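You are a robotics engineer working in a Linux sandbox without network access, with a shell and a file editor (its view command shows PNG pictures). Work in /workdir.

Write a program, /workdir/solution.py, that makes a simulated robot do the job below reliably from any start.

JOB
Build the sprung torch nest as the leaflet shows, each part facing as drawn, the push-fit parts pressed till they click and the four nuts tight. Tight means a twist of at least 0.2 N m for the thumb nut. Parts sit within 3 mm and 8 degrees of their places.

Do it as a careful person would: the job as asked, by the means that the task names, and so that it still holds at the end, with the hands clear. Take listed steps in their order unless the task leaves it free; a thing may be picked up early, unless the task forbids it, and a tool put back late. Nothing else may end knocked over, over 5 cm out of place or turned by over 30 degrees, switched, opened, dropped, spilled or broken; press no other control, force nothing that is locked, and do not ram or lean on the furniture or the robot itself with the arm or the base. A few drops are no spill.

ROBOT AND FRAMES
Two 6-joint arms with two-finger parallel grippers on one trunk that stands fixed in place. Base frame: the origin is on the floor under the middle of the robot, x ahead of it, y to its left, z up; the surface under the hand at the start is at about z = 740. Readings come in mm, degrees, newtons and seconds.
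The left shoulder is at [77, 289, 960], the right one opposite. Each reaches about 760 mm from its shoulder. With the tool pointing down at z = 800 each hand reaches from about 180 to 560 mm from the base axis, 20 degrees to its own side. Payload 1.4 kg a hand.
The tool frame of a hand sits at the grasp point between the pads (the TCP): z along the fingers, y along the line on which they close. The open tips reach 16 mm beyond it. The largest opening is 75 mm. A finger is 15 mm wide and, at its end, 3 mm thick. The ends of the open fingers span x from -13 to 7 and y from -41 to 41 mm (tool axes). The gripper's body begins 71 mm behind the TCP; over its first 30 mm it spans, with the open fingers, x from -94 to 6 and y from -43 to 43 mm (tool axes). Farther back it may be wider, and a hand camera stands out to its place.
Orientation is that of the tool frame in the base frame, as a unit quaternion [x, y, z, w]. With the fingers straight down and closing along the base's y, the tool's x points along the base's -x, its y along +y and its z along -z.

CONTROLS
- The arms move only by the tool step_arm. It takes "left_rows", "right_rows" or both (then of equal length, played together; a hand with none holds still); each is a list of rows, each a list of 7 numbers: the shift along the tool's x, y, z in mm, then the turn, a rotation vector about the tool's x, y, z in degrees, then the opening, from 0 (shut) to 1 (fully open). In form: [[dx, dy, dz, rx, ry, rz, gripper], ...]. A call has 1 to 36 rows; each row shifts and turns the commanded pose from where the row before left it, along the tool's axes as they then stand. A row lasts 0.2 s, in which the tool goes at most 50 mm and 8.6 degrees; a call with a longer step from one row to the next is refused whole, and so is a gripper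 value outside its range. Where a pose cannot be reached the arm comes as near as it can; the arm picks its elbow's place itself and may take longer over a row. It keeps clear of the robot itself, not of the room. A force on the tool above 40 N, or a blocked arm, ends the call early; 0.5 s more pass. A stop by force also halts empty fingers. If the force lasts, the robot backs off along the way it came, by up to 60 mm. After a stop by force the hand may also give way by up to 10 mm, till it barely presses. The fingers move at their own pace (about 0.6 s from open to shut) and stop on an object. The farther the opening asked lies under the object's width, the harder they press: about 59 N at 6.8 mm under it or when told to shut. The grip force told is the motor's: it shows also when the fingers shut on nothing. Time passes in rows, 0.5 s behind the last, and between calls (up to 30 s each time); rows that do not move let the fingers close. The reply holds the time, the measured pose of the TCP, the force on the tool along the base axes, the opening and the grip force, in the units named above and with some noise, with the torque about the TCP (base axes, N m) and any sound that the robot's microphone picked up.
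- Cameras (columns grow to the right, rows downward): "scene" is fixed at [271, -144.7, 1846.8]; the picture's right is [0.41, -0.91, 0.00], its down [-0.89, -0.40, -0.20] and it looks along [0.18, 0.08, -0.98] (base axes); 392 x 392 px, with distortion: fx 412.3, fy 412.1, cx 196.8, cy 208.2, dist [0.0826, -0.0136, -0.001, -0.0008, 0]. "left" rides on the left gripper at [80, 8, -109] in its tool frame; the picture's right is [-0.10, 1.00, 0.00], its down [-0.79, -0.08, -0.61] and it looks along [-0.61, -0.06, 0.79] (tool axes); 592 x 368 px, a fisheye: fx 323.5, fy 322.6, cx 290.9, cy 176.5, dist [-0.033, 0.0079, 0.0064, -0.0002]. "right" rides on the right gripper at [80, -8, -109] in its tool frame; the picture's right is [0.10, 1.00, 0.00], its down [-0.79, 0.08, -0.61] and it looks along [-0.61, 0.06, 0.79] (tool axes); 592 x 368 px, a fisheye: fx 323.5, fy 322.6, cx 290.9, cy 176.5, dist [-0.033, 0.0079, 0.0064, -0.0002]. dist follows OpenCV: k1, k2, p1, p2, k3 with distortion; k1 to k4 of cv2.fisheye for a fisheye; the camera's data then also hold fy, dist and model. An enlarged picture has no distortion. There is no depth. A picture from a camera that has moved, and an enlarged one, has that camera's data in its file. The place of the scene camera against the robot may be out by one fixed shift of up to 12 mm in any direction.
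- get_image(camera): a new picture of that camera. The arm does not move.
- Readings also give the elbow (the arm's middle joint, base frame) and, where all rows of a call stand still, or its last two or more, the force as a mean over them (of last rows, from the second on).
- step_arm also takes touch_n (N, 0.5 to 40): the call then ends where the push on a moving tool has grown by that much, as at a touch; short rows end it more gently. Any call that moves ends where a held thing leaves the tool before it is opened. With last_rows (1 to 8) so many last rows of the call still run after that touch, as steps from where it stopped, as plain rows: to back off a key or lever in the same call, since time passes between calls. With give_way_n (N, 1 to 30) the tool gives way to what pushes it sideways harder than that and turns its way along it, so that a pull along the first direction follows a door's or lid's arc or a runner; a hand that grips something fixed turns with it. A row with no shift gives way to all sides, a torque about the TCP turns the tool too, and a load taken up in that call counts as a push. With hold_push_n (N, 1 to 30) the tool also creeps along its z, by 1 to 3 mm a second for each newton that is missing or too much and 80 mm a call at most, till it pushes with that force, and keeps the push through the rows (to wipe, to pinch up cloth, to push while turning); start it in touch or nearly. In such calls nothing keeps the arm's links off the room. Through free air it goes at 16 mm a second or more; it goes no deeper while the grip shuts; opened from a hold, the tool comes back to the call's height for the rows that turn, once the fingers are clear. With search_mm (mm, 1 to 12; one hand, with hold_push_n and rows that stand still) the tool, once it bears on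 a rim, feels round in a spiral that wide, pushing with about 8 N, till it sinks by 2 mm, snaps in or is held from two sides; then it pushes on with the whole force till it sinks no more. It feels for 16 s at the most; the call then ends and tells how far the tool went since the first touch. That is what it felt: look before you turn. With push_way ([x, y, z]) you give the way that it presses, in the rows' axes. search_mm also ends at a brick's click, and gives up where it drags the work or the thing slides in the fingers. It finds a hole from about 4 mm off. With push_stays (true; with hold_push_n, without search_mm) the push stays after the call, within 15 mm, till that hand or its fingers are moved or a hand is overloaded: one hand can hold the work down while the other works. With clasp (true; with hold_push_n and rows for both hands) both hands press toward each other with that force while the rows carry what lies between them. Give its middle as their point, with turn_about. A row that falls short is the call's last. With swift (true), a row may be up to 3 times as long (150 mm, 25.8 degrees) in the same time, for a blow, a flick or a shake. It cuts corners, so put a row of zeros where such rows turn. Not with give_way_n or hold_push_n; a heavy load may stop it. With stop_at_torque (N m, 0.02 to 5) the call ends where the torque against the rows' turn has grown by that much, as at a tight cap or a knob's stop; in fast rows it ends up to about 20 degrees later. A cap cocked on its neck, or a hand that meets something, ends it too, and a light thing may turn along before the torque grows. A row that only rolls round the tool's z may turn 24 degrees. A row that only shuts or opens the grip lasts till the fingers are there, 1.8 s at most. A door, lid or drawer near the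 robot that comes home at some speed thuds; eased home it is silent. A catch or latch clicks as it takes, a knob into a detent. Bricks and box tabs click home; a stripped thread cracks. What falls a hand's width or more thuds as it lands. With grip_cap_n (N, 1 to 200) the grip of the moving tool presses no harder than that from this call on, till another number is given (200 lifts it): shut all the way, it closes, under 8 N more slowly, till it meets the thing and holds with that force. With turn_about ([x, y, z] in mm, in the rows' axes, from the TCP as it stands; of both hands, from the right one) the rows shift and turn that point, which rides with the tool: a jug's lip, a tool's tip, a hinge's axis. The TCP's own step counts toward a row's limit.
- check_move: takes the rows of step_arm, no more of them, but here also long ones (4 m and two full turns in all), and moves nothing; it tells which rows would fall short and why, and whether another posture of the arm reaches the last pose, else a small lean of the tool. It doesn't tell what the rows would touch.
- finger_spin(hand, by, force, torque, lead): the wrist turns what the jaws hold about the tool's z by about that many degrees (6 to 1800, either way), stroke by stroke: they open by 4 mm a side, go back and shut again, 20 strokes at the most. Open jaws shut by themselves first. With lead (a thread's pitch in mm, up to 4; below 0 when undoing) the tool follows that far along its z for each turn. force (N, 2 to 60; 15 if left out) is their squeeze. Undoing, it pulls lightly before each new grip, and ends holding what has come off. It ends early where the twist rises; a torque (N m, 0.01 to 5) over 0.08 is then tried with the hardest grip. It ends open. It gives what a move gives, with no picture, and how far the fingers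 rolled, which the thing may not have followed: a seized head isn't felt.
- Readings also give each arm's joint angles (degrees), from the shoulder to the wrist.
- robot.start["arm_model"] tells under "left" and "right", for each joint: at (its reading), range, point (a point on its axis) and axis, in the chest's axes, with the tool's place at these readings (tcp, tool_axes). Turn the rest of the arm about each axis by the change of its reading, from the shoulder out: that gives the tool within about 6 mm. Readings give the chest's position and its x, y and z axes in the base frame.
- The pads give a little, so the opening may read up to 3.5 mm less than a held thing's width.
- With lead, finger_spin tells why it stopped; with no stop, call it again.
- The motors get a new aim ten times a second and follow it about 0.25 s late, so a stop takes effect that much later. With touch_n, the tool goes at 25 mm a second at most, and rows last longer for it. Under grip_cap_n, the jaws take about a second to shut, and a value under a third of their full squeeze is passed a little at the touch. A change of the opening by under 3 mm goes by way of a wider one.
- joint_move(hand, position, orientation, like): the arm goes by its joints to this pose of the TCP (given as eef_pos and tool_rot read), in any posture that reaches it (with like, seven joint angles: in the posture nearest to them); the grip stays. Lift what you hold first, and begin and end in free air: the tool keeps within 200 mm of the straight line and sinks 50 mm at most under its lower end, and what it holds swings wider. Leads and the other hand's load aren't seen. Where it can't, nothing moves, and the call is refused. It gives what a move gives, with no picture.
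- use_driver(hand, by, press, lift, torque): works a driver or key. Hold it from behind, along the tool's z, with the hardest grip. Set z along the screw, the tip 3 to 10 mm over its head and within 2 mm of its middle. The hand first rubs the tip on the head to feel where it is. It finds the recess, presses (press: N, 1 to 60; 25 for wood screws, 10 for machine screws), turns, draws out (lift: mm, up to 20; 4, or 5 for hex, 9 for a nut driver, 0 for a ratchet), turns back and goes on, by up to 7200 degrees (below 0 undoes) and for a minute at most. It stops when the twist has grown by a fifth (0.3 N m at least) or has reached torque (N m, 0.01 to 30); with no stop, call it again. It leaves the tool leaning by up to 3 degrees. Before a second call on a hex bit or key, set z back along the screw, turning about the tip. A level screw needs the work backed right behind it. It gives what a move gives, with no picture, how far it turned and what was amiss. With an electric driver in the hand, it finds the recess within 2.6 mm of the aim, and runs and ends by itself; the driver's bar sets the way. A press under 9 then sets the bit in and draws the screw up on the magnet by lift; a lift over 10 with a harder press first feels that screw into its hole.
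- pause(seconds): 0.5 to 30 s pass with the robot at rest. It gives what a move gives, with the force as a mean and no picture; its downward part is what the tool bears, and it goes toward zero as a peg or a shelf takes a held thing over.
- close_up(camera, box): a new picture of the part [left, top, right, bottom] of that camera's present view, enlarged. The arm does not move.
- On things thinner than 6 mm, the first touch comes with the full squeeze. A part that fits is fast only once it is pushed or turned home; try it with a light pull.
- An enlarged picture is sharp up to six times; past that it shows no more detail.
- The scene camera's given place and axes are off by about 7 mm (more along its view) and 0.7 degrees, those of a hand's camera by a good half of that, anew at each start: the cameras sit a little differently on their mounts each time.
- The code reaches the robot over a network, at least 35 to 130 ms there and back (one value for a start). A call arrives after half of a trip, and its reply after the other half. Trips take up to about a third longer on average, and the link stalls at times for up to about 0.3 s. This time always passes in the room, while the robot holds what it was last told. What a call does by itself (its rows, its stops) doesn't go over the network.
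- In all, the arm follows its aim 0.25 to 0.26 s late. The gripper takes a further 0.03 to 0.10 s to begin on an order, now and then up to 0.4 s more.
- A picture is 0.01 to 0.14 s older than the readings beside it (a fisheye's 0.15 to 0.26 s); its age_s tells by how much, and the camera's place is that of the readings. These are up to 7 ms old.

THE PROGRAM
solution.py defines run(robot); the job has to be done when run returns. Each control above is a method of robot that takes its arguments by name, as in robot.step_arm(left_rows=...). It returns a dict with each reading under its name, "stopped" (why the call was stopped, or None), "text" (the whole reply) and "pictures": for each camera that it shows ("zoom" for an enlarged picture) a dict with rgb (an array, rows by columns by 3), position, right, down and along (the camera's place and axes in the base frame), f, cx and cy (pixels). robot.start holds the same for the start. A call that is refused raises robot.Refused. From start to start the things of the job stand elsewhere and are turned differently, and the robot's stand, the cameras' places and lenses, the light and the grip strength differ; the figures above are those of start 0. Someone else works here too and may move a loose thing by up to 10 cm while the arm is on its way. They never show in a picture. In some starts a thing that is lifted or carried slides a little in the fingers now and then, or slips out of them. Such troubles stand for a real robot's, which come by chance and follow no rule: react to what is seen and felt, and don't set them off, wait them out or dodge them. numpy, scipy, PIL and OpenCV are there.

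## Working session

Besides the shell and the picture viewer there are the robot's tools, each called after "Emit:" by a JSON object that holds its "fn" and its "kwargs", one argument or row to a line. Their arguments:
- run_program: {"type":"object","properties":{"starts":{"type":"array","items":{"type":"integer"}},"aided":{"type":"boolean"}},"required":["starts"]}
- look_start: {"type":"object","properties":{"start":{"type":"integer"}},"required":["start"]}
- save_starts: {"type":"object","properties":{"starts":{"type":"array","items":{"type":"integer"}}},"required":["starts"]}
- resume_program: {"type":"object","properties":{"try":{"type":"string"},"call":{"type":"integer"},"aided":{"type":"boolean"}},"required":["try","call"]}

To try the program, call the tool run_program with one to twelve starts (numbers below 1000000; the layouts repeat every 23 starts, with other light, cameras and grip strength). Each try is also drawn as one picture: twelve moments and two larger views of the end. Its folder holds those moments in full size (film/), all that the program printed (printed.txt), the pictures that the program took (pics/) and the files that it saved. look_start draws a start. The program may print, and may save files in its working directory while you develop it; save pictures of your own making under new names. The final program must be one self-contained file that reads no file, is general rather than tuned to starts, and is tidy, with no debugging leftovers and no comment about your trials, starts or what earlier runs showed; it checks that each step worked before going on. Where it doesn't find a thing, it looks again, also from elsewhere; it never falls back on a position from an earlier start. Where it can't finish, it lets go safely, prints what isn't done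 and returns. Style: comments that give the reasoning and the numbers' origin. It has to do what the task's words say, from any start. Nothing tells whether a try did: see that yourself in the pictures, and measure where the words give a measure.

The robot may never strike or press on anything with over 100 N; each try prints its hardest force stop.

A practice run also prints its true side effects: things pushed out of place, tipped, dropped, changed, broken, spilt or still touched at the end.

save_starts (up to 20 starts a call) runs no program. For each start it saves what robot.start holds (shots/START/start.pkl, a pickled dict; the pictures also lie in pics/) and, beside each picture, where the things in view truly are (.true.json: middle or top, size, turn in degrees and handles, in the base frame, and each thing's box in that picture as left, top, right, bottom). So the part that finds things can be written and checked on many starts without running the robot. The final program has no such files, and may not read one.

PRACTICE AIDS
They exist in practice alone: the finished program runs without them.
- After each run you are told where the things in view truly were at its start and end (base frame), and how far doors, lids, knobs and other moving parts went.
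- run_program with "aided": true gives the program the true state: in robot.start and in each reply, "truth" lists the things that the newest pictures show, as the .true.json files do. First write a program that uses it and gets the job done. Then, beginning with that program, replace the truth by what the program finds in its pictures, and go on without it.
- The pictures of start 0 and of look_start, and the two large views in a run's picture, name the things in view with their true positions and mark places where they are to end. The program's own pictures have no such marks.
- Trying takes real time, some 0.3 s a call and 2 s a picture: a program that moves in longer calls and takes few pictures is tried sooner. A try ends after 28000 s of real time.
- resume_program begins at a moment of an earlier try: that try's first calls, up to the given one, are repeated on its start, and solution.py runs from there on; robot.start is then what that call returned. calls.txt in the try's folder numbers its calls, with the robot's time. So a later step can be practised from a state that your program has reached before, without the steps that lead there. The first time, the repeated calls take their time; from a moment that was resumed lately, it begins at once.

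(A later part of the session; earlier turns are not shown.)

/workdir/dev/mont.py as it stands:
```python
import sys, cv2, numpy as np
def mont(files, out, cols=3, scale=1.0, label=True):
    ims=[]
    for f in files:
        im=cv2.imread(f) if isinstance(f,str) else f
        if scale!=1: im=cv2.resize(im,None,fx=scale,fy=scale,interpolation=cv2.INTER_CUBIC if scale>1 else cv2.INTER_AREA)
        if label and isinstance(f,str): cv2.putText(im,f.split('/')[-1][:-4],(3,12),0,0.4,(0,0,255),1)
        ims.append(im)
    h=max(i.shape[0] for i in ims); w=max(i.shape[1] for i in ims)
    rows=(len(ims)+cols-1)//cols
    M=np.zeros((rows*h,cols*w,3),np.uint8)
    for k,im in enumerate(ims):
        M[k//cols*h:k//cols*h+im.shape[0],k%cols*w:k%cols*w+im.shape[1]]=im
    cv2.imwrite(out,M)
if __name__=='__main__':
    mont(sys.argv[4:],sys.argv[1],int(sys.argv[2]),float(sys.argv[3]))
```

View /workdir/v/a.png

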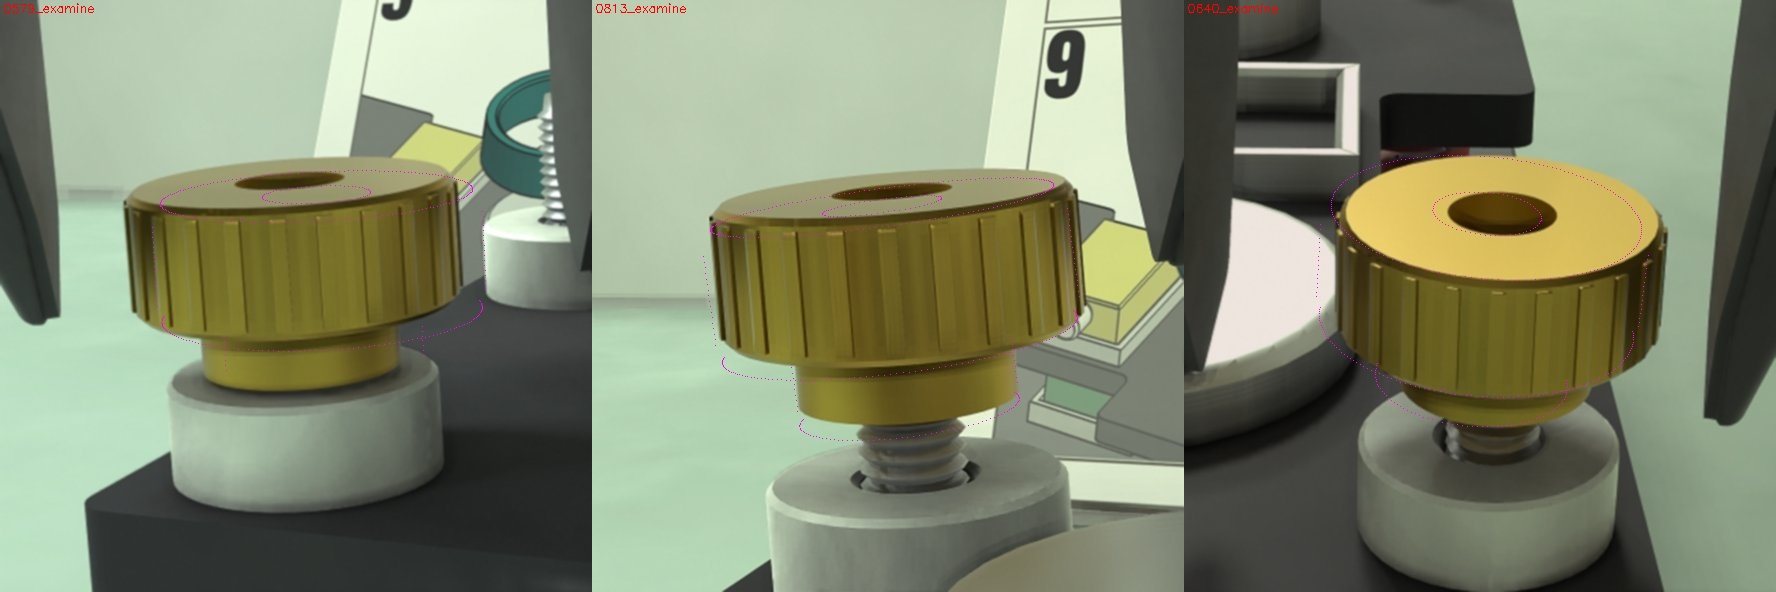

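```bash
cd /workdir; python3 dev/mont.py v/a.png 3 1 runs/041_start25/dbg/0579_sight.jpg runs/041_start28/dbg/0813_sight.jpg runs/041_start31/dbg/0640_sight.jpg runs/041_start25/dbg/0579_sightz.jpg runs/041_start28/dbg/0813_sightz.jpg runs/041_start31/dbg/0640_sightz.jpg; for s in 25 28 31; do echo == $s; grep -E "sight|surprise|examine" runs/041_start$s/out.txt | grep -B8 -A0 -E "examine thumb nut 0.3" | head -30; done; grep -h -B2 -E "examine thumb nut 0.4" runs/041_start*/out.txt
```

```text
== 25
[512 1077s r1960 c155] sight 0.54 [-0.1  1.7  1.5  0.2  0.2  0.5]
[512 1077s r1960 c155]   surprise 6 [-0.   0.3 -0.1  0.1  0.1  0.1]
[512 1077s r1960 c156] examine thumb nut 0.92 [-0.8 -0.2  0.   0.1 -0.1 -0. ]
[535 1125s r2056 c157] sight 0.46 [-1.1  0.3  0.4 -0.1 -0.   0.3]
[535 1125s r2056 c157]   surprise 2 [-0.   0.  -0.  -0.   0.   0.1]
[535 1125s r2057 c158] examine thumb nut 0.48 [-0.1  0.1 -1.4 -3.4 -0.9 -0. ]
[579 1186s r2221 c160] sight 0.55 [1.1 1.3 0.4 0.4 0.1 0.1]
[579 1186s r2221 c160]   surprise 4 [-0.   0.2 -0.   0.1  0.1  0.1]
[579 1186s r2221 c160] examine thumb nut 0.38 [ 0.2  0.3 -0.3 -0.7  0.9 -0. ]
== 28
[786 1512s r3238 c146] sight 0.53 [-0.8 -1.1 -0.1 -0.6 -0.2 -0.3]
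[786 1512s r3238 c146]   surprise 8 [ 0.1 -0.4  0.3 -0.3 -0.1 -0.1]
[786 1512s r3239 c146] examine thumb nut 0.94 [-0.2 -0.3  0.7  0.2  0.3 -0. ]
[790 1522s r3250 c147] sight 0.69 [ 0.9 -1.6 -0.8 -0.2 -0.1 -0.5]
[790 1522s r3250 c147]   surprise 5 [ 0.  -0.1  0.  -0.  -0.  -0.1]
[790 1522s r3251 c147] examine thumb nut 0.9 [ 0.1 -0.1 -0.2  0.3  0.   0. ]
[813 1574s r3369 c149] sight 0.45 [ 3.  -2.1  2.1  0.3 -1.4 -0.2]
[813 1574s r3369 c149]   surprise 40 [ 0.1 -0.1  0.1  0.1 -0.1 -0.1]
[813 1574s r3369 c149] examine thumb nut 0.33 [ 0.5  0.4 -2.1  0.4 -1.9 -0. ]
== 31
[614 1234s r2630 c129] sight 0.76 [-2.4  0.3  0.8  0.2  0.1  0.1]
[614 1234s r2630 c129]   surprise 7 [-0.   0.1 -0.   0.1  0.  -0. ]
[614 1234s r2631 c129] examine thumb nut 0.96 [-0.1  0.1 -0.7 -0.2  0.1  0. ]
[617 1241s r2638 c130] sight 0.61 [-0.7  0.9  0.4 -0.2  0.3  0. ]
[617 1241s r2638 c130]   surprise 4 [-0.1 -0.   0.  -0.1  0.   0. ]
[617 1241s r2639 c131] examine thumb nut 0.98 [ 0.1  0.4 -0.3 -0.2 -0.2  0. ]
[640 1295s r2743 c132] sight 0.45 [-0.  -1.7 -1.6 -0.6  0.1  0.2]
[640 1295s r2743 c132]   surprise 10 [-0.2 -0.2 -0.1 -0.2  0.1  0.1]
[640 1295s r2743 c132] examine thumb nut 0.37 [ 0.1  0.5  1.9 -2.7 -0.   0. ]
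[535 1125s r2056 c157] sight 0.46 [-1.1  0.3  0.4 -0.1 -0.   0.3]
[535 1125s r2056 c157]   surprise 2 [-0.   0.  -0.  -0.   0.   0.1]
[535 1125s r2057 c158] examine thumb nut 0.48 [-0.1  0.1 -1.4 -3.4 -0.9 -0. ]
--
[857 1628s r3464 c156] sight 0.52 [ 0.3 -1.5  0.1 -0.   0.2  0. ]
[857 1628s r3464 c156]   surprise 3 [ 0. -0.  0. -0.  0.  0.]
[857 1628s r3464 c156] examine thumb nut 0.42 [-0.2  0.3 -1.9 -0.7 -0.7  0. ]
--
[903 1714s r3633 c158] sight 0.62 [ 0.4 -0.3  1.1  0.1 -0.1  0. ]
[903 1714s r3633 c158]   surprise 1 [ 0.  0.  0.  0. -0. -0.]
[903 1714s r3634 c159] examine thumb nut 0.44 [ 0.  -0.1 -1.7 -0.6 -0.5  0. ]
```

View /workdir/v/a.png

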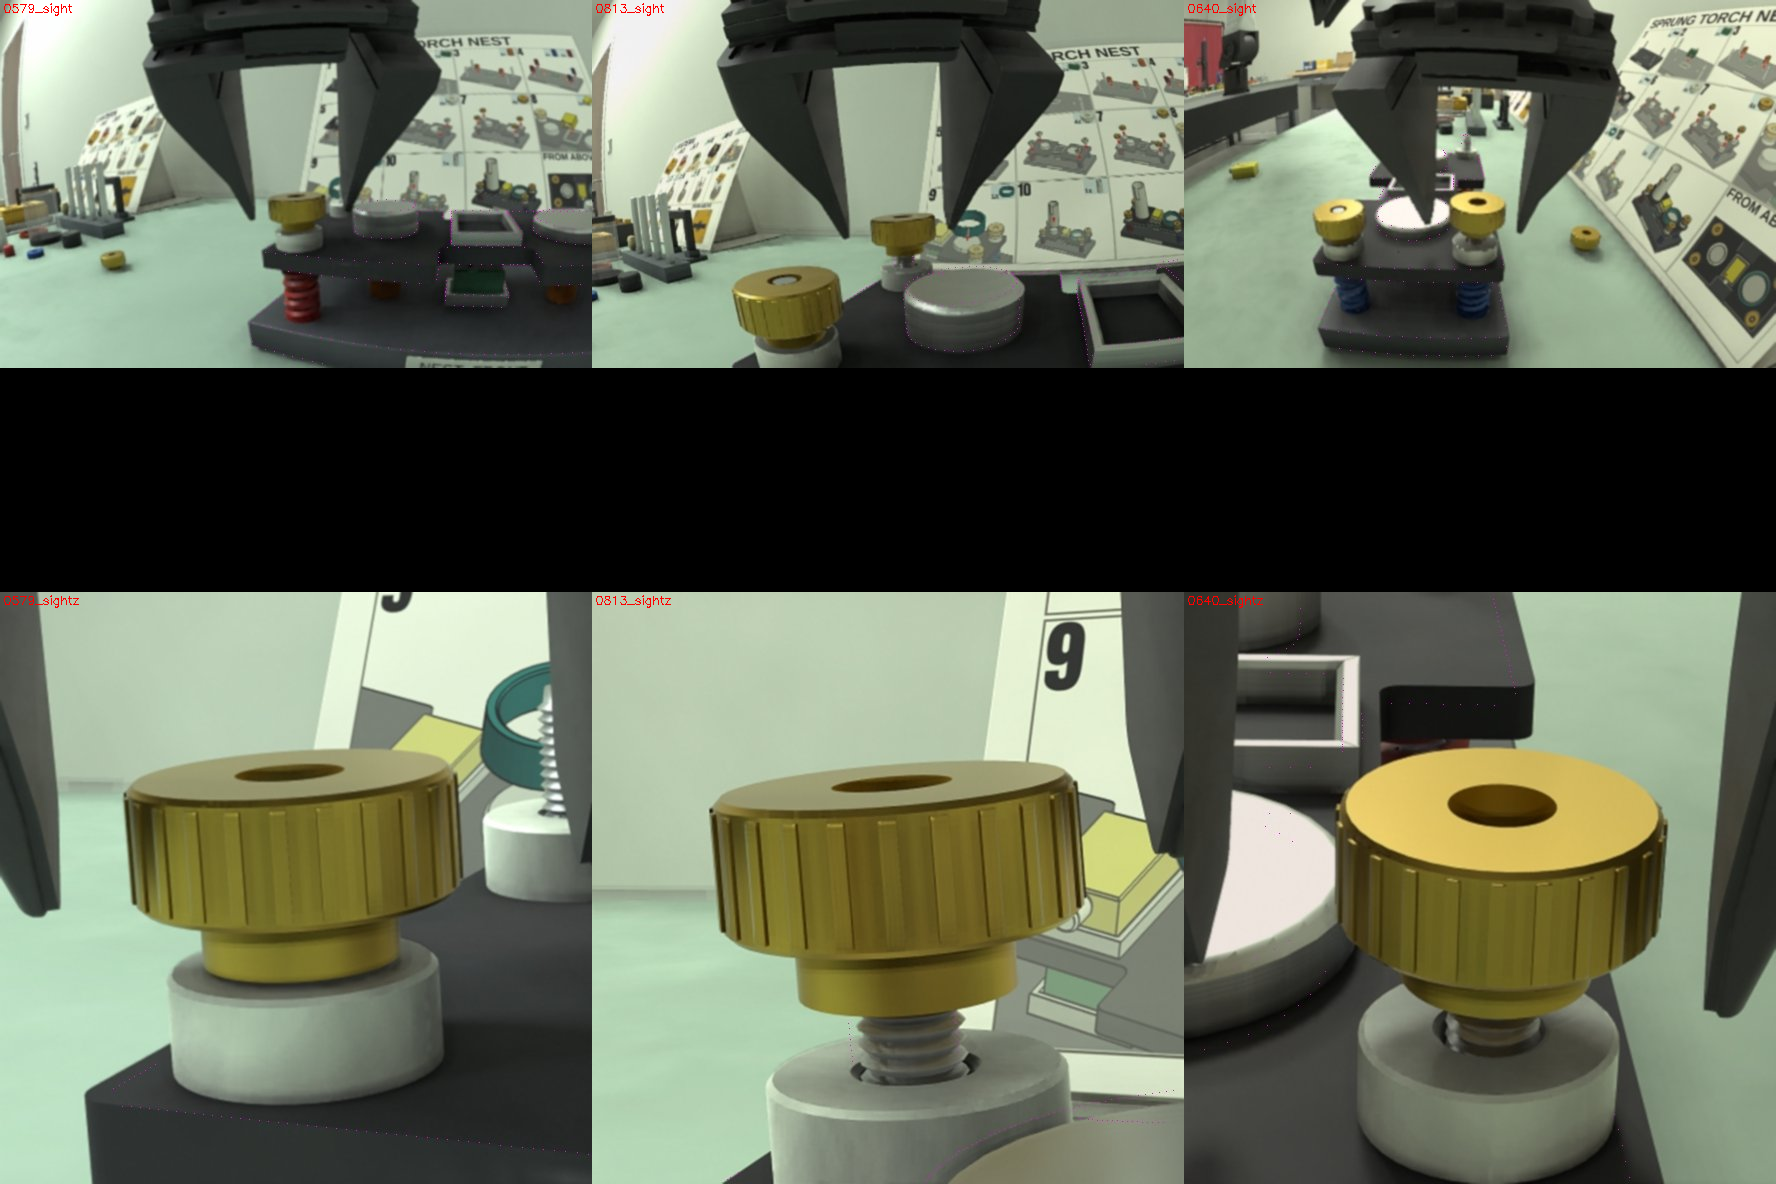

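```bash
cd /workdir; grep -n "leg tube" runs/041_start24/out.txt | head; python3 dev/lg.py 041_start24 960 1100 | cut -c1-220 | head -120; ls runs/041_start24/dbg | awk -F_ '$1>=975' | grep jpg | tr '\n' ' '
```

```text
718:[971 1873s r4013 c174] leg tube right [ 525. -300.] (762,-439) h-32 t70 q[-6 80 22 13 24 10] (519,-290) h-60 t70 q[19 41 90 23 67 60]
726:[984 1902s r4044 c176] leg tube right last (526,-302) h99 t25 q[  -4   57   44   87  -25 -103] (542,-62) h9 t25 q[27 55 38 66  7 17]
808:[1056 2011s r4427 c202] leg tube right last (447,-47) h42 t30 q[32 36 86 31 -5 -8] (538,-62) h19 t30 q[27 47 53 52  4  7]

Trouble with the guide bush: the guide bush is not where it was seen heard: snap (-0.1,0.1,c-6.6,1°)♪snap SEATED E0.69/z0.4 L0.85 slot 28 35.7 8.6
971 1873s tube right [ 525. -300.] (762,-439) h-32 t70 (519,-290) h-60 t70 | L0.87 h0.85/2.2 put down [ 1.8  2.4  1.  -0.6 -0.   0.1] L0.82 slot 359 89.0 12.6
984 1902s tube right last (526,-302) h99 t25 (542,-62) h9 t25 | L0.83 h0.38/5.1 (1.7,-2.1,c19.4,1°) h0.37/0.4 (1.8,-1.8,c18.6,1°) h0.38/0.4 (1.8,-1.7,c19.0,1°) h0.39/0.3 (1.7,-1.5,c19.2,1°) h0.40/0.6 (1.4,-1.3,c19.7,1°) 
Trouble with the tube: the tube does not go on h0.31/0.6 put down [-0.4 -2.6 14.6 -0.6 -0.5 -0.3] L0.84 slot 292 110.9 14.0
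1056 2011s tube right last (447,-47) h42 t30 (538,-62) h19 t30 | L0.79 s0.32/3.5
Trouble with the tube: the nest is not where it was put down [ 1.3 -2.  -0.6 -0.3  0.2 -0.3] nest 0.61 [ 3.3  0.6 -0.6 -0.5 -0.4 -0.2]
1094 2077s stock 18
Trouble with the tube: no tube is to be seen
Trouble with the tube: no tube is to be seen
Trouble with the tube: no tube is to be seen
Trouble with the tube: no tube is to be seen
Trouble with the tube: no tube is to be seen
Traceback (most recent call last):
core.Trouble: many tries did not fit the tube
0978_hand.jpg 0983_locate.jpg 0986_locate.jpg 0994_hand.jpg 0994_sight.jpg 0994_sightz.jpg 0997_hand.jpg 0997_sight.jpg 0997_sightz.jpg 1000_hand.jpg 1000_sight.jpg 1000_sightz.jpg 1003_hand.jpg 1003_sight.jpg 1003_sightz.jpg 1006_hand.jpg 1006_sight.jpg 1006_sightz.jpg 1009_hand.jpg 1009_sight.jpg 1009_sightz.jpg 1012_hand.jpg 1012_sight.jpg 1012_sightz.jpg 1015_hand.jpg 1015_sight.jpg 1015_sightz.jpg 1018_hand.jpg 1018_sight.jpg 1018_sightz.jpg 1021_hand.jpg 1021_sight.jpg 1021_sightz.jpg 1024_hand.jpg 1024_sight.jpg 1024_sightz.jpg 1027_hand.jpg 1027_sight.jpg 1027_sightz.jpg 1030_hand.jpg 1030_sight.jpg 1030_sightz.jpg 1033_hand.jpg 1033_sight.jpg 1033_sightz.jpg 1036_hand.jpg 1036_sight.jpg 1036_sightz.jpg 1039_hand.jpg 1039_sight.jpg 1039_sightz.jpg 1042_hand.jpg 1042_sight.jpg 1042_sightz.jpg 1045_hand.jpg 1045_sight.jpg 1045_sightz.jpg 1049_hand.jpg 1055_locate.jpg 1058_locate.jpg 1066_hand.jpg 1066_sight.jpg 1066_sightz.jpg 1069_hand.jpg 
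```

```bash
cd /workdir; d=runs/041_start24/dbg; python3 dev/mont.py v/a.png 3 1 $d/0986_locate.jpg $d/0994_hand.jpg $d/1000_hand.jpg $d/0994_sight.jpg $d/1066_hand.jpg $d/1066_sight.jpg; sed -n 726,745p runs/041_start24/out.txt | cut -c1-200; sed -n 808,840p runs/041_start24/out.txt | cut -c1-250
```

```text
[984 1902s r4044 c176] leg tube right last (526,-302) h99 t25 q[  -4   57   44   87  -25 -103] (542,-62) h9 t25 q[27 55 38 66  7 17]
[986 1910s r4050 c176] locate tube [0.83] [-2.23  1.3   0.27] z -1.1 yaw -1 lean 0.6
[988 1914s r4054 c177]   at grasp [ 2.6  2.5  3.2 -0.4  0.1  0.3] [-2.35 -1.41 -4.04]
[990 1918s r4056 c177]   at grasp [-0.6  0.3 -0.8 -0.1  0.2 -0.2] [-0.36  0.12  0.97]
[991 1919s r4058 c177]   width 40.3 42.0
[994 1926s r4072 c177] in hand tube 0.38 [ 3.5 -3.5 -1.4  0.7 -1.7  0. ]
[994 1926s r4073 c178] sight 0.59 [ 1.1  1.2 -1.3  1.2 -0.3  0. ]
[994 1926s r4073 c178]   surprise 23 [-0.1  0.8 -0.3  0.7  0.1 -0.2]
[994 1926s r4073 c178]   seen [ 1.7 -2.1 32.4  0.8 -1.1 -0.4] clear 19.4 []
[997 1930s r4086 c179] in hand tube 0.37 [ 0.2 -0.4 -0.   0.  -0.   0. ]
[997 1930s r4087 c179] sight 0.58 [-0.5  0.5 -0.5  0.6  0.1 -0.1]
[997 1930s r4087 c179]   surprise 5 [-0.1  0.5 -0.1  0.4  0.1 -0.1]
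[997 1930s r4087 c179]   seen [ 1.8 -1.8 31.6  0.4 -0.5  0.1] clear 18.6 []
[1000 1934s r4105 c180] in hand tube 0.38 [ 0.1 -0.3  0.3  0.1  0.1  0. ]
[1000 1934s r4105 c180] sight 0.58 [-0.6  0.3 -0.3  0.5 -0.  -0. ]
[1000 1934s r4105 c181]   surprise 6 [-0.1  0.4 -0.1  0.4  0.  -0.1]
[1000 1934s r4105 c181]   seen [ 1.8 -1.7 32.   0.4 -0.3  0.1] clear 19.0 []
[1003 1937s r4124 c181] in hand tube 0.39 [ 0.1 -0.2  0.2  0.3  0.2  0. ]
[1003 1937s r4124 c182] sight 0.59 [-0.3  0.9 -0.6  0.6  0.1 -0.1]
[1003 1937s r4124 c182]   surprise 5 [-0.1  0.5 -0.2  0.4  0.1 -0.1]
[1056 2011s r4427 c202] leg tube right last (447,-47) h42 t30 q[32 36 86 31 -5 -8] (538,-62) h19 t30 q[27 47 53 52  4  7]
[1058 2015s r4431 c202] locate tube [0.79] [0.94 1.05 0.45] z 0.8 yaw -68 lean 0.4
[1060 2019s r4433 c202]   at grasp [ 1.2  1.2  2.3 -0.1  0.1 -0. ] [-0.68  0.94 -2.54]
[1062 2023s r4436 c202]   at grasp [ 0.6  0.1  2.1  0.1  0.  -0.1] [ 0.32  0.42 -2.13]
[1063 2024s r4437 c202]   width 40.8 42.0
[1066 2029s r4446 c203] in hand tube 0.77 [-0.2 -0.3 -0.3  0.  -0.1  0. ]
[1066 2029s r4447 c204] sight 0.32 [ 1.4  3.1 -0.7  0.6 -1.1 -1.5]
Trouble with the tube: the nest is not where it was
[1069 2036s r4455 c205] in hand tube 0.97 [-0.1 -0.4 -0.   0.3  0.   0. ]
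[1070 2038s r4457 c205]   put down [ 1.3 -2.  -0.6 -0.3  0.2 -0.3]
[1094 2077s r4492 c206] nest 0.61 [ 3.3  0.6 -0.6 -0.5 -0.4 -0.2]
[1094 2077s r4493 c207] tube []
[1094 2077s r4493 c207] stock [('plate', array([0., 0.])), ('limit switch', array([0., 0.])), ('stop buffer', array([-52.,   0.])), ('stop buffer', array([52.,  0.])), ('red spring', array([-86., -34.])), ('red spring', array([-86.,  34.])), ('blue s
[1120 2122s r4534 c210] tube []
[1120 2122s r4534 c210] stock [('plate', array([0., 0.])), ('limit switch', array([0., 0.])), ('stop buffer', array([-52.,   0.])), ('stop buffer', array([52.,  0.])), ('red spring', array([-86., -34.])), ('red spring', array([-86.,  34.])), ('blue s
Trouble with the tube: no tube is to be seen
[1143 2162s r4571 c211] nest 0.6 [-0.1  1.3 -0.4 -0.3 -0.1 -0.1]
[1143 2162s r4572 c212] tube []
[1143 2162s r4572 c212] stock [('plate', array([0., 0.])), ('limit switch', array([0., 0.])), ('stop buffer', array([-52.,   0.])), ('stop buffer', array([52.,  0.])), ('red spring', array([-86., -34.])), ('red spring', array([-86.,  34.])), ('blue s
[1169 2206s r4618 c215] tube []
[1169 2206s r4618 c215] stock [('plate', array([0., 0.])), ('limit switch', array([0., 0.])), ('stop buffer', array([-52.,   0.])), ('stop buffer', array([52.,  0.])), ('red spring', array([-86., -34.])), ('red spring', array([-86.,  34.])), ('blue s
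Trouble with the tube: no tube is to be seen
[1192 2245s r4652 c216] nest 0.56 [-0.1  2.   0.2 -0.1 -0.1  0.1]
[1192 2245s r4653 c217] tube []
[1192 2245s r4653 c217] stock [('plate', array([0., 0.])), ('limit switch', array([0., 0.])), ('stop buffer', array([-52.,   0.])), ('stop buffer', array([52.,  0.])), ('red spring', array([-86., -34.])), ('red spring', array([-86.,  34.])), ('blue s
[1218 2289s r4701 c220] tube []
[1218 2289s r4701 c220] stock [('plate', array([0., 0.])), ('limit switch', array([0., 0.])), ('stop buffer', array([-52.,   0.])), ('stop buffer', array([52.,  0.])), ('red spring', array([-86., -34.])), ('red spring', array([-86.,  34.])), ('blue s
Trouble with the tube: no tube is to be seen
[1241 2329s r4745 c221] nest 0.6 [ 0.6 -2.2 -0.7 -0.2 -0.3 -0.1]
[1241 2329s r4746 c222] tube [(0.1, 0.46, array([ 816., -472.]))]
[1241 2329s r4746 c222] stock [('plate', array([0., 0.])), ('limit switch', array([0., 0.])), ('stop buffer', array([-52.,   0.])), ('stop buffer', array([52.,  0.])), ('red spring', array([-86., -34.])), ('red spring', array([-86.,  34.])), ('blue s
[1267 2373s r4796 c225] tube []
[1267 2373s r4796 c225] stock [('plate', array([0., 0.])), ('limit switch', array([0., 0.])), ('stop buffer', array([-52.,   0.])), ('stop buffer', array([52.,  0.])), ('red spring', array([-86., -34.])), ('red spring', array([-86.,  34.])), ('blue s
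```

View /workdir/v/a.png

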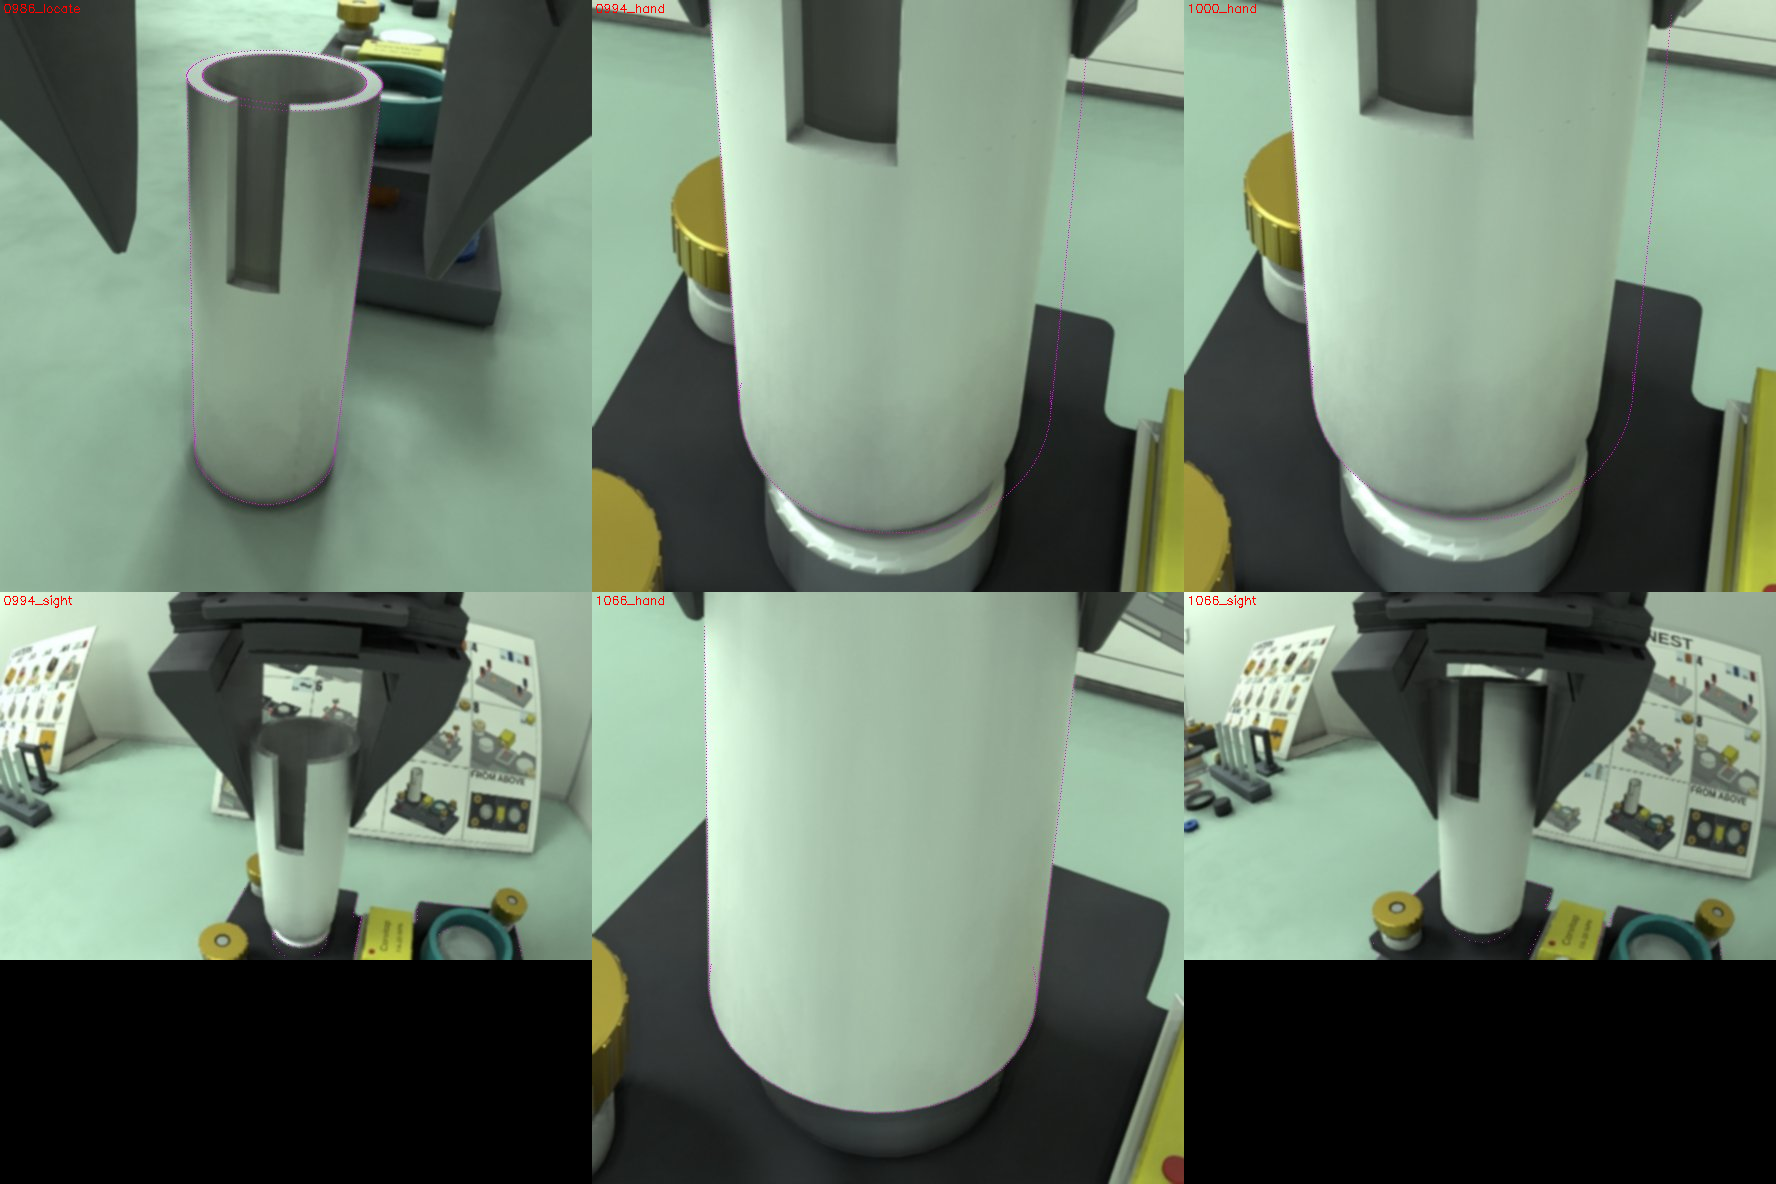

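```bash
cd /workdir; for s in 26 32 34; do echo == $s; grep -nE "guide bush \[|leg guide|locate guide|Trouble|width .* 22" runs/041_start$s/out.txt | cut -c1-330 | head -48; done
```

```text
== 26
18:[22 38s r97 c17] guide bush [(0.74, 0.87, array([668., -76.])), (0.87, 0.82, array([384., -88.])), (0.83, 0.8, array([ 392., -412.])), (0.43, 0.46, array([736., 144.]))]
20:[48 97s r184 c19] guide bush []
22:[48 97s r192 c25]   way guide bush [668. -76.] inf 2.8 guide bush 2.8
23:[48 97s r197 c27] leg guide bush right [ 475. -350.] (663,-82) h50 t45 q[ 16  73  31  35 -24 -24] (467,-349) h-10 t45 q[ -6  30 123 -18   2   5]
24:[50 111s r214 c28] locate guide bush [0.84 0.84 0.84] [0.55 0.22 0.85] z 0.8 yaw 0 lean 0.2
27:[55 121s r224 c28]   width 20.3 22.0
85:Trouble with the stop buffer: the stop buffer stands 0.4 mm above its seat and has not clicked
238:[288 589s r1107 c88] leg guide bush right last (381,-90) h30 t25 q[ 34  29 108  17   1   5] (544,-63) h25 t25 q[26 53 52 49  0  2]
239:[290 598s r1118 c88] locate guide bush [0.94 0.94 0.94] [ 0.62 -2.64 -0.71] z -0.7 yaw 0 lean 0.2
241:[293 603s r1125 c89]   width 20.6 22.0
252:Trouble with the guide bush: stopped in row 3 (right hand): the force on the tool passed its limit at 40 N (the readings are from after the stop); the commanded pose is now the measured one
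255:[311 638s r1208 c92] leg guide bush right last (495,-33) h50 t25 q[ 31  51  68  36  -9 -16] (544,-63) h25 t25 q[26 53 53 48  0  2]
256:[313 643s r1215 c92] locate guide bush [0.94] [ 0.87 -0.15  1.16] z -0.8 yaw 10 lean 0.3
259:[318 652s r1224 c92]   width 20.3 22.0
272:[328 671s r1273 c94]   SEATED guide bush [-1.2  1.3 -2.2  0.  -0.1  0.2] []
276:[333 676s r1285 c95] leg guide bush right last (474,-350) h-10 t18 q[-7 38 91 32  0  4] (532,-233) h6 t18 q[ 8 44 67 50  0  4]
277:[335 682s r1292 c95] locate guide bush [0.87] [ 2.21  0.47 -0.24] z -1.1 yaw -60 lean 0.1
279:[338 688s r1297 c96]   width 20.3 22.0
292:[348 707s r1344 c97]   SEATED guide bush [ 1.  -0.3 -1.7  0.4 -0.3  0.2] []
296:[353 712s r1356 c99] leg guide bush right last (392,-406) h-90 t35 q[ -8  30 107  37  34  82] (595,-239) h6 t35 q[ 7 45 71 29  0  3]
297:[355 719s r1364 c99] locate guide bush [0.92 0.92 0.92] [ 2.18 -0.27 -0.51] z -0.5 yaw 0 lean 0.4
299:[358 725s r1369 c99]   width 20.4 22.0
312:[368 747s r1419 c101]   SEATED guide bush [-1.   0.4 -3.2  0.1 -0.2 -0. ] []
316:Trouble with the guide bush: no guide bush is to be seen
322:[396 791s r1481 c106] guide bush []
324:[422 840s r1535 c108] guide bush [(0.48, 0.45, array([736., 144.]))]
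326:[422 840s r1537 c110] leg guide bush left [525.  75.] (727,144) h-0 t53 q[-15  81  21  27 -13 -10] (517,80) h-30 t53 q[-24  44 102 -17   4   3]
327:[425 852s r1548 c111] locate guide bush [0.32 0.32 0.32] [  2.22 -10.96   7.29] z 7.3 yaw 0 lean 0.9
328:Trouble with the guide bush: the guide bush is not where it was seen
334:[448 892s r1599 c114] guide bush []
336:[474 941s r1660 c117] guide bush [(0.5, 0.46, array([736., 144.]))]
338:[474 941s r1666 c120] leg guide bush left [525.  75.] (727,144) h-0 t53 q[-15  81  21  27 -13 -10] (517,80) h-30 t53 q[-24  44 102 -17   4   3]
339:[477 954s r1678 c120] locate guide bush [0.32 0.29 0.32] [  2.78 -10.7    7.24] z 7.2 yaw 0 lean 0.8
340:Trouble with the guide bush: the guide bush is not where it was seen
346:[500 995s r1736 c123] guide bush [(0.48, 0.45, array([736., 148.]))]
348:[500 995s r1740 c126] leg guide bush left [525.  75.] (727,148) h-0 t53 q[-15  81  23  26 -12 -10] (517,80) h-30 t53 q[-24  44 102 -17   4   3]
349:[503 1008s r1750 c126] locate guide bush [0.31 0.32 0.16] [  2.49 -14.89   7.02] z 7.0 yaw 0 lean 1.0
350:Trouble with the guide bush: the guide bush is not where it was seen
353:Trouble while clearing up: the nest is not to be seen
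359:[549 1097s r1863 c140] guide bush [(0.45, 0.45, array([736., 144.]))]
361:[575 1144s r1913 c142] guide bush [(0.5, 0.46, array([736., 144.]))]
363:[575 1144s r1915 c145] leg guide bush left [525.  75.] (727,144) h-0 t53 q[-15  81  21  27 -13 -10] (517,80) h-30 t53 q[-24  44 102 -17   4   3]
364:[578 1157s r1925 c145] locate guide bush [0.32 0.3  0.33] [ -0.65 -11.02   8.33] z 8.3 yaw 0 lean 1.1
365:Trouble with the guide bush: the guide bush is not where it was seen
371:[601 1197s r1969 c149] guide bush [(0.47, 0.45, array([736., 148.]))]
373:[627 1245s r2023 c151] guide bush [(0.48, 0.46, array([736., 144.]))]
375:[627 1245s r2027 c155] leg guide bush left [525.  75.] (727,144) h-0 t53 q[-15  81  21  27 -13 -10] (517,80) h-30 t53 q[-24  44 102 -17   4   3]
376:[630 1259s r2038 c155] locate guide bush [0.35 0.35 0.31] [  8.7  -10.79   6.31] z 6.3 yaw 0 lean 0.3
== 32
17:[21 35s r86 c14] guide bush [(0.81, 0.84, array([ 628., -264.])), (0.84, 0.82, array([ 436., -316.])), (0.85, 0.79, array([ 368., -124.])), (0.62, 0.61, array([ 732., -436.])), (0.45, 0.46, array([780., 112.]))]
23:Trouble with the limit switch: stopped in row 15 (right hand): the force on the tool passed its limit at 40 N (the readings are from after the stop); the commanded pose is now the measured one
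221:[252 522s r986 c82] leg guide bush right last (364,-126) h30 t30 q[ 30  21 123   2   0   0] (558,-34) h24 t30 q[29 54 51 42  2  4]
222:[254 530s r994 c83] locate guide bush [0.94 0.94 0.94] [-0.99  2.71 -0.47] z -0.5 yaw 0 lean 0.4
225:[259 540s r1002 c83]   width 20.1 22.0
239:[274 571s r1102 c85]   SEATED guide bush [-0.6  0.8 -3.1  0.3 -0.  -0.3] []
243:[279 575s r1117 c87] leg guide bush right last (623,-264) h-0 t30 q[ 4 58 54 34  2  4] (570,-204) h14 t30 q[10 43 70 33 -2 -3]
244:[281 581s r1125 c87] locate guide bush [0.9 0.9 0.9] [-1.9  -0.26 -2.94] z -2.9 yaw 0 lean 0.3
247:[286 590s r1134 c87]   width 20.6 22.0
260:[296 610s r1189 c89]   SEATED guide bush [-0.3 -0.4 -2.8 -0.  -0.3  0.1] []
264:[301 613s r1201 c91] leg guide bush right last (431,-316) h-0 t30 q[ -3  25 118   5  -1  -2] (637,-200) h14 t30 q[10 61 38 48 -2 -4]
265:[303 619s r1209 c91] locate guide bush [0.95 0.95 0.95] [ 1.62 -0.44 -2.25] z -2.3 yaw 0 lean 0.3
267:[306 624s r1214 c91]   width 20.5 22.0
284:[319 649s r1275 c94]   SEATED guide bush [-0.6 -0.6 -3.6  0.3 -0.2 -0.1] []
288:[324 653s r1291 c97] leg guide bush right [ 475. -100.] (724,-432) h-30 t50 q[-8 78 24 26 17 15] (467,-104) h30 t50 q[ 25  34 117 -25  -4  -3]
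289:[326 660s r1298 c97] locate guide bush [0.9 0.9 0.9] [ 1.48 -5.86 -2.89] z -2.9 yaw 0 lean 0.6
292:[331 670s r1306 c97]   width 0.0 22.0
293:Trouble with the guide bush: the fingers closed on 0 mm, not on the guide bush
299:[355 710s r1355 c100] guide bush [(0.43, 0.48, array([780., 112.]))]
301:[381 757s r1410 c102] guide bush [(0.57, 0.49, array([780., 116.]))]
303:[381 757s r1412 c104]   way guide bush [780. 116.] inf inf guide bush inf
304:[384 768s r1422 c105] locate guide bush [0.22 0.22 0.26] [ 57.68 -22.57  18.41] z 18.4 yaw 0 lean 1.9
305:[386 771s r1427 c105] locate guide bush [0.57 0.21 0.21] [-73.73 -12.65  11.71] z 11.7 yaw 0 lean 11.1
306:[386 771s r1428 c107] leg guide bush left [500.  50.] (698,105) h-10 t50 q[-18  73  33  23  -5  -6] (492,54) h-30 t50 q[-29  42 102 -15   2   0]
307:[388 776s r1433 c107] locate guide bush [0.18] [-15.38  -4.06  -1.24] z 10.5 yaw 0 lean 1.5
308:Trouble with the guide bush: the guide bush is not where it was seen
314:[411 815s r1479 c110] guide bush [(0.52, 0.48, array([780., 116.]))]
316:[411 815s r1480 c112]   way guide bush [780. 116.] inf inf guide bush inf
317:[414 826s r1490 c112] locate guide bush [0.19 0.37 0.2 ] [ 17.85 -13.23  18.68] z 18.7 yaw 0 lean 0.6
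318:[416 829s r1494 c113] locate guide bush [0.57 0.22 0.18] [-73.83 -12.65  11.75] z 11.8 yaw 0 lean 11.1
319:[416 829s r1496 c114] leg guide bush left [500.  50.] (698,105) h-10 t50 q[-18  73  33  23  -5  -6] (492,54) h-30 t50 q[-29  42 102 -15   2   0]
320:[418 833s r1501 c114] locate guide bush [0.2] [-16.02  -1.94  -1.8 ] z 10.0 yaw 0 lean 1.5
321:Trouble with the guide bush: the guide bush is not where it was seen
327:[441 872s r1551 c117] guide bush [(0.45, 0.47, array([780., 112.]))]
329:[467 919s r1611 c120] guide bush [(0.48, 0.48, array([780., 112.]))]
331:Trouble with the guide bush: no guide bush is to be seen
337:[490 960s r1672 c124] guide bush [(0.54, 0.48, array([780., 116.]))]
339:[490 960s r1674 c125]   way guide bush [780. 116.] inf inf guide bush inf
340:[493 971s r1684 c126] locate guide bush [0.19 0.18 0.22] [ -9.47 -34.53  -3.6 ] z -3.6 yaw 0 lean 1.2
341:[495 974s r1689 c127] locate guide bush [0.19 0.57 0.56] [-75.58 -14.67  10.84] z 10.8 yaw 0 lean 9.6
342:[495 974s r1690 c128] leg guide bush left [500.  50.] (696,103) h-10 t50 q[-18  73  34  22  -5  -6] (492,54) h-30 t50 q[-29  42 102 -15   2   0]
343:[497 978s r1695 c128] locate guide bush [0.33] [7.68 6.58 4.2 ] z 15.0 yaw 0 lean 0.5
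344:Trouble with the guide bush: the guide bush is not where it was seen
350:[520 1018s r1746 c131] guide bush [(0.45, 0.49, array([780., 112.]))]
352:[546 1064s r1800 c133] guide bush [(0.48, 0.49, array([780., 112.]))]
354:Trouble with the guide bush: no guide bush is to be seen
360:[569 1105s r1849 c138] guide bush [(0.51, 0.47, array([780., 116.]))]
362:[569 1105s r1850 c139]   way guide bush [780. 116.] inf inf guide bush inf
== 34
17:[22 37s r98 c17] guide bush [(0.88, 0.83, array([ 416., -256.])), (0.79, 0.82, array([ 608., -200.])), (0.84, 0.81, array([ 592., -272.])), (0.87, 0.81, array([412., -68.]))]
22:Trouble with the limit switch: the thumb nut is not where it was seen
32:[47 101s r217 c28] guide bush [(0.86, 0.85, array([ 416., -256.])), (0.89, 0.84, array([412., -72.])), (0.82, 0.82, array([ 592., -272.])), (0.79, 0.81, array([ 608., -200.]))]
221:[239 504s r1031 c91] leg guide bush left last (409,-70) h-40 t25 q[-46  51  68  36  -1  -7] (521,38) h-27 t25 q[-29  52  54  48   1  -3]
222:[241 511s r1041 c91] locate guide bush [0.9 0.9 0.9] [ 0.93 -3.33  0.99] z 1.0 yaw 0 lean 0.4
225:[246 520s r1051 c92]   width 20.3 22.0
239:[261 551s r1154 c95]   SEATED guide bush [-1.2  0.4 -3.4  0.7  0.1 -0.1] []
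243:[266 555s r1174 c98] leg guide bush right last (603,-201) h10 t30 q[10 58 56 36 -2  0] (498,-137) h23 t30 q[20 35 85 29 -3 -3]
244:[269 567s r1190 c99] locate guide bush [0.91 0.91 0.91] [ 1.73 -2.49 -1.55] z -1.5 yaw 0 lean 0.3
247:[274 576s r1201 c99]   width 20.0 22.0
258:Trouble with the guide bush: stopped in row 3 (right hand): the force on the tool passed its limit at 40 N (the readings are from after the stop); the commanded pose is now the measured one
261:[292 610s r1293 c102] leg guide bush right last (442,-127) h20 t25 q[24 36 96 22  0  3] (499,-137) h23 t25 q[20 39 78 38 -3 -3]
262:[294 616s r1300 c103] locate guide bush [0.94] [ 0.84 -0.42  1.07] z -1.2 yaw 10 lean 0.2
264:[297 621s r1306 c103]   width 20.2 22.0
277:[307 640s r1362 c105]   SEATED guide bush [ 0.1  0.8 -1.9 -0.1 -0.2  0.3] []
281:[312 644s r1374 c106] leg guide bush right last (587,-271) h-10 t30 q[ 4 53 65 33  6 12] (565,-145) h13 t30 q[17 48 63 39  1  3]
282:[314 649s r1381 c107] locate guide bush [0.92 0.92 0.92] [-0.41 -4.19 -1.44] z -1.4 yaw 0 lean 0.3
285:[319 659s r1388 c107]   width 0.0 22.0
286:Trouble with the guide bush: the fingers closed on 0 mm, not on the guide bush
292:[343 699s r1440 c110] guide bush [(0.87, 0.86, array([ 416., -256.])), (0.74, 0.71, array([ 508., -244.])), (0.45, 0.48, array([732., 144.]))]
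294:[343 699s r1442 c112] leg guide bush right last (504,-245) h10 t25 q[ 7 41 87 27 -3 -4] (565,-148) h13 t25 q[17 52 54 49  0  3]
295:[345 708s r1451 c113] locate guide bush [0.18 0.14 0.32] [-43.04 -17.27  22.43] z 22.4 yaw 0 lean 3.4
296:Trouble with the guide bush: the guide bush is not where it was seen
302:[368 747s r1498 c116] guide bush [(0.89, 0.85, array([ 416., -256.])), (0.75, 0.72, array([ 508., -240.])), (0.45, 0.47, array([732., 144.]))]
304:[368 747s r1501 c118] leg guide bush right last (504,-241) h10 t25 q[ 7 41 87 27 -3 -3] (564,-146) h13 t25 q[17 52 54 49  0  3]
305:[370 756s r1510 c119] locate guide bush [0.6  0.19 0.19] [-33.83 -19.42  13.75] z 13.7 yaw 0 lean 1.0
306:[370 756s r1510 c119] leg guide bush right last (470,-259) h-0 t25 q[ 6 33 97 25  1  5] (564,-146) h13 t25 q[17 52 54 49  0  3]
307:[372 758s r1514 c119] locate guide bush [0.72] [-6.54 -0.37  1.57] z 15.3 yaw 0 lean 0.3
309:[375 764s r1518 c119]   width 0.0 22.0
310:Trouble with the guide bush: the fingers closed on 0 mm, not on the guide bush
316:[399 804s r1569 c123] guide bush [(0.87, 0.86, array([ 416., -256.])), (0.76, 0.69, array([ 508., -240.])), (0.45, 0.46, array([732., 144.]))]
318:[399 804s r1572 c126] leg guide bush right last (504,-241) h10 t25 q[ 7 41 87 27 -3 -3] (564,-147) h13 t25 q[17 52 54 49  0  3]
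319:[401 813s r1579 c126] locate guide bush [0.   0.1  0.15] [-22.06 -11.54   4.32] z 4.3 yaw 0 lean 0.7
320:Trouble with the guide bush: the guide bush is not where it was seen
326:[424 852s r1631 c129] guide bush [(0.89, 0.86, array([ 416., -256.])), (0.73, 0.71, array([ 508., -240.])), (0.46, 0.48, array([732., 144.]))]
328:[424 852s r1633 c132] leg guide bush right last (504,-241) h10 t25 q[ 7 41 87 27 -3 -3] (565,-145) h13 t25 q[17 52 54 49  0  3]
329:[426 860s r1642 c132] locate guide bush [0.32 0.17 0.16] [-28.2  -19.11   8.97] z 9.0 yaw 0 lean 0.2
330:Trouble with the guide bush: the guide bush is not where it was seen
336:[449 899s r1697 c136] guide bush [(0.88, 0.86, array([ 416., -256.])), (0.75, 0.72, array([ 508., -240.])), (0.45, 0.48, array([732., 144.]))]
338:[449 899s r1700 c140] leg guide bush right last (504,-241) h10 t25 q[ 7 41 87 27 -3 -3] (564,-147) h13 t25 q[17 52 54 49  0  3]
339:[451 910s r1711 c140] locate guide bush [0.76 0.18 0.34] [-34.85 -19.    14.57] z 14.6 yaw 0 lean 0.6
340:[451 910s r1711 c141] leg guide bush right last (469,-259) h-0 t25 q[ 6 33 98 25  1  5] (564,-147) h13 t25 q[17 52 54 49  0  3]
341:[453 913s r1715 c141] locate guide bush [0.73] [-5.11 -0.62  1.06] z 15.6 yaw 0 lean 0.3
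343:[456 918s r1719 c141]   width 0.0 22.0
344:Trouble with the guide bush: the fingers closed on 0 mm, not on the guide bush
350:[480 958s r1776 c144] guide bush [(0.88, 0.86, array([ 416., -256.])), (0.73, 0.71, array([ 508., -240.])), (0.45, 0.47, array([732., 144.]))]
352:[480 958s r1779 c146] leg guide bush right last (504,-241) h10 t25 q[ 7 41 87 27 -3 -3] (564,-147) h13 t25 q[17 52 54 49  0  3]
353:[482 966s r1788 c146] locate guide bush [0.63 0.16 0.18] [-38.16 -20.13  17.77] z 17.8 yaw 0 lean 0.3
```

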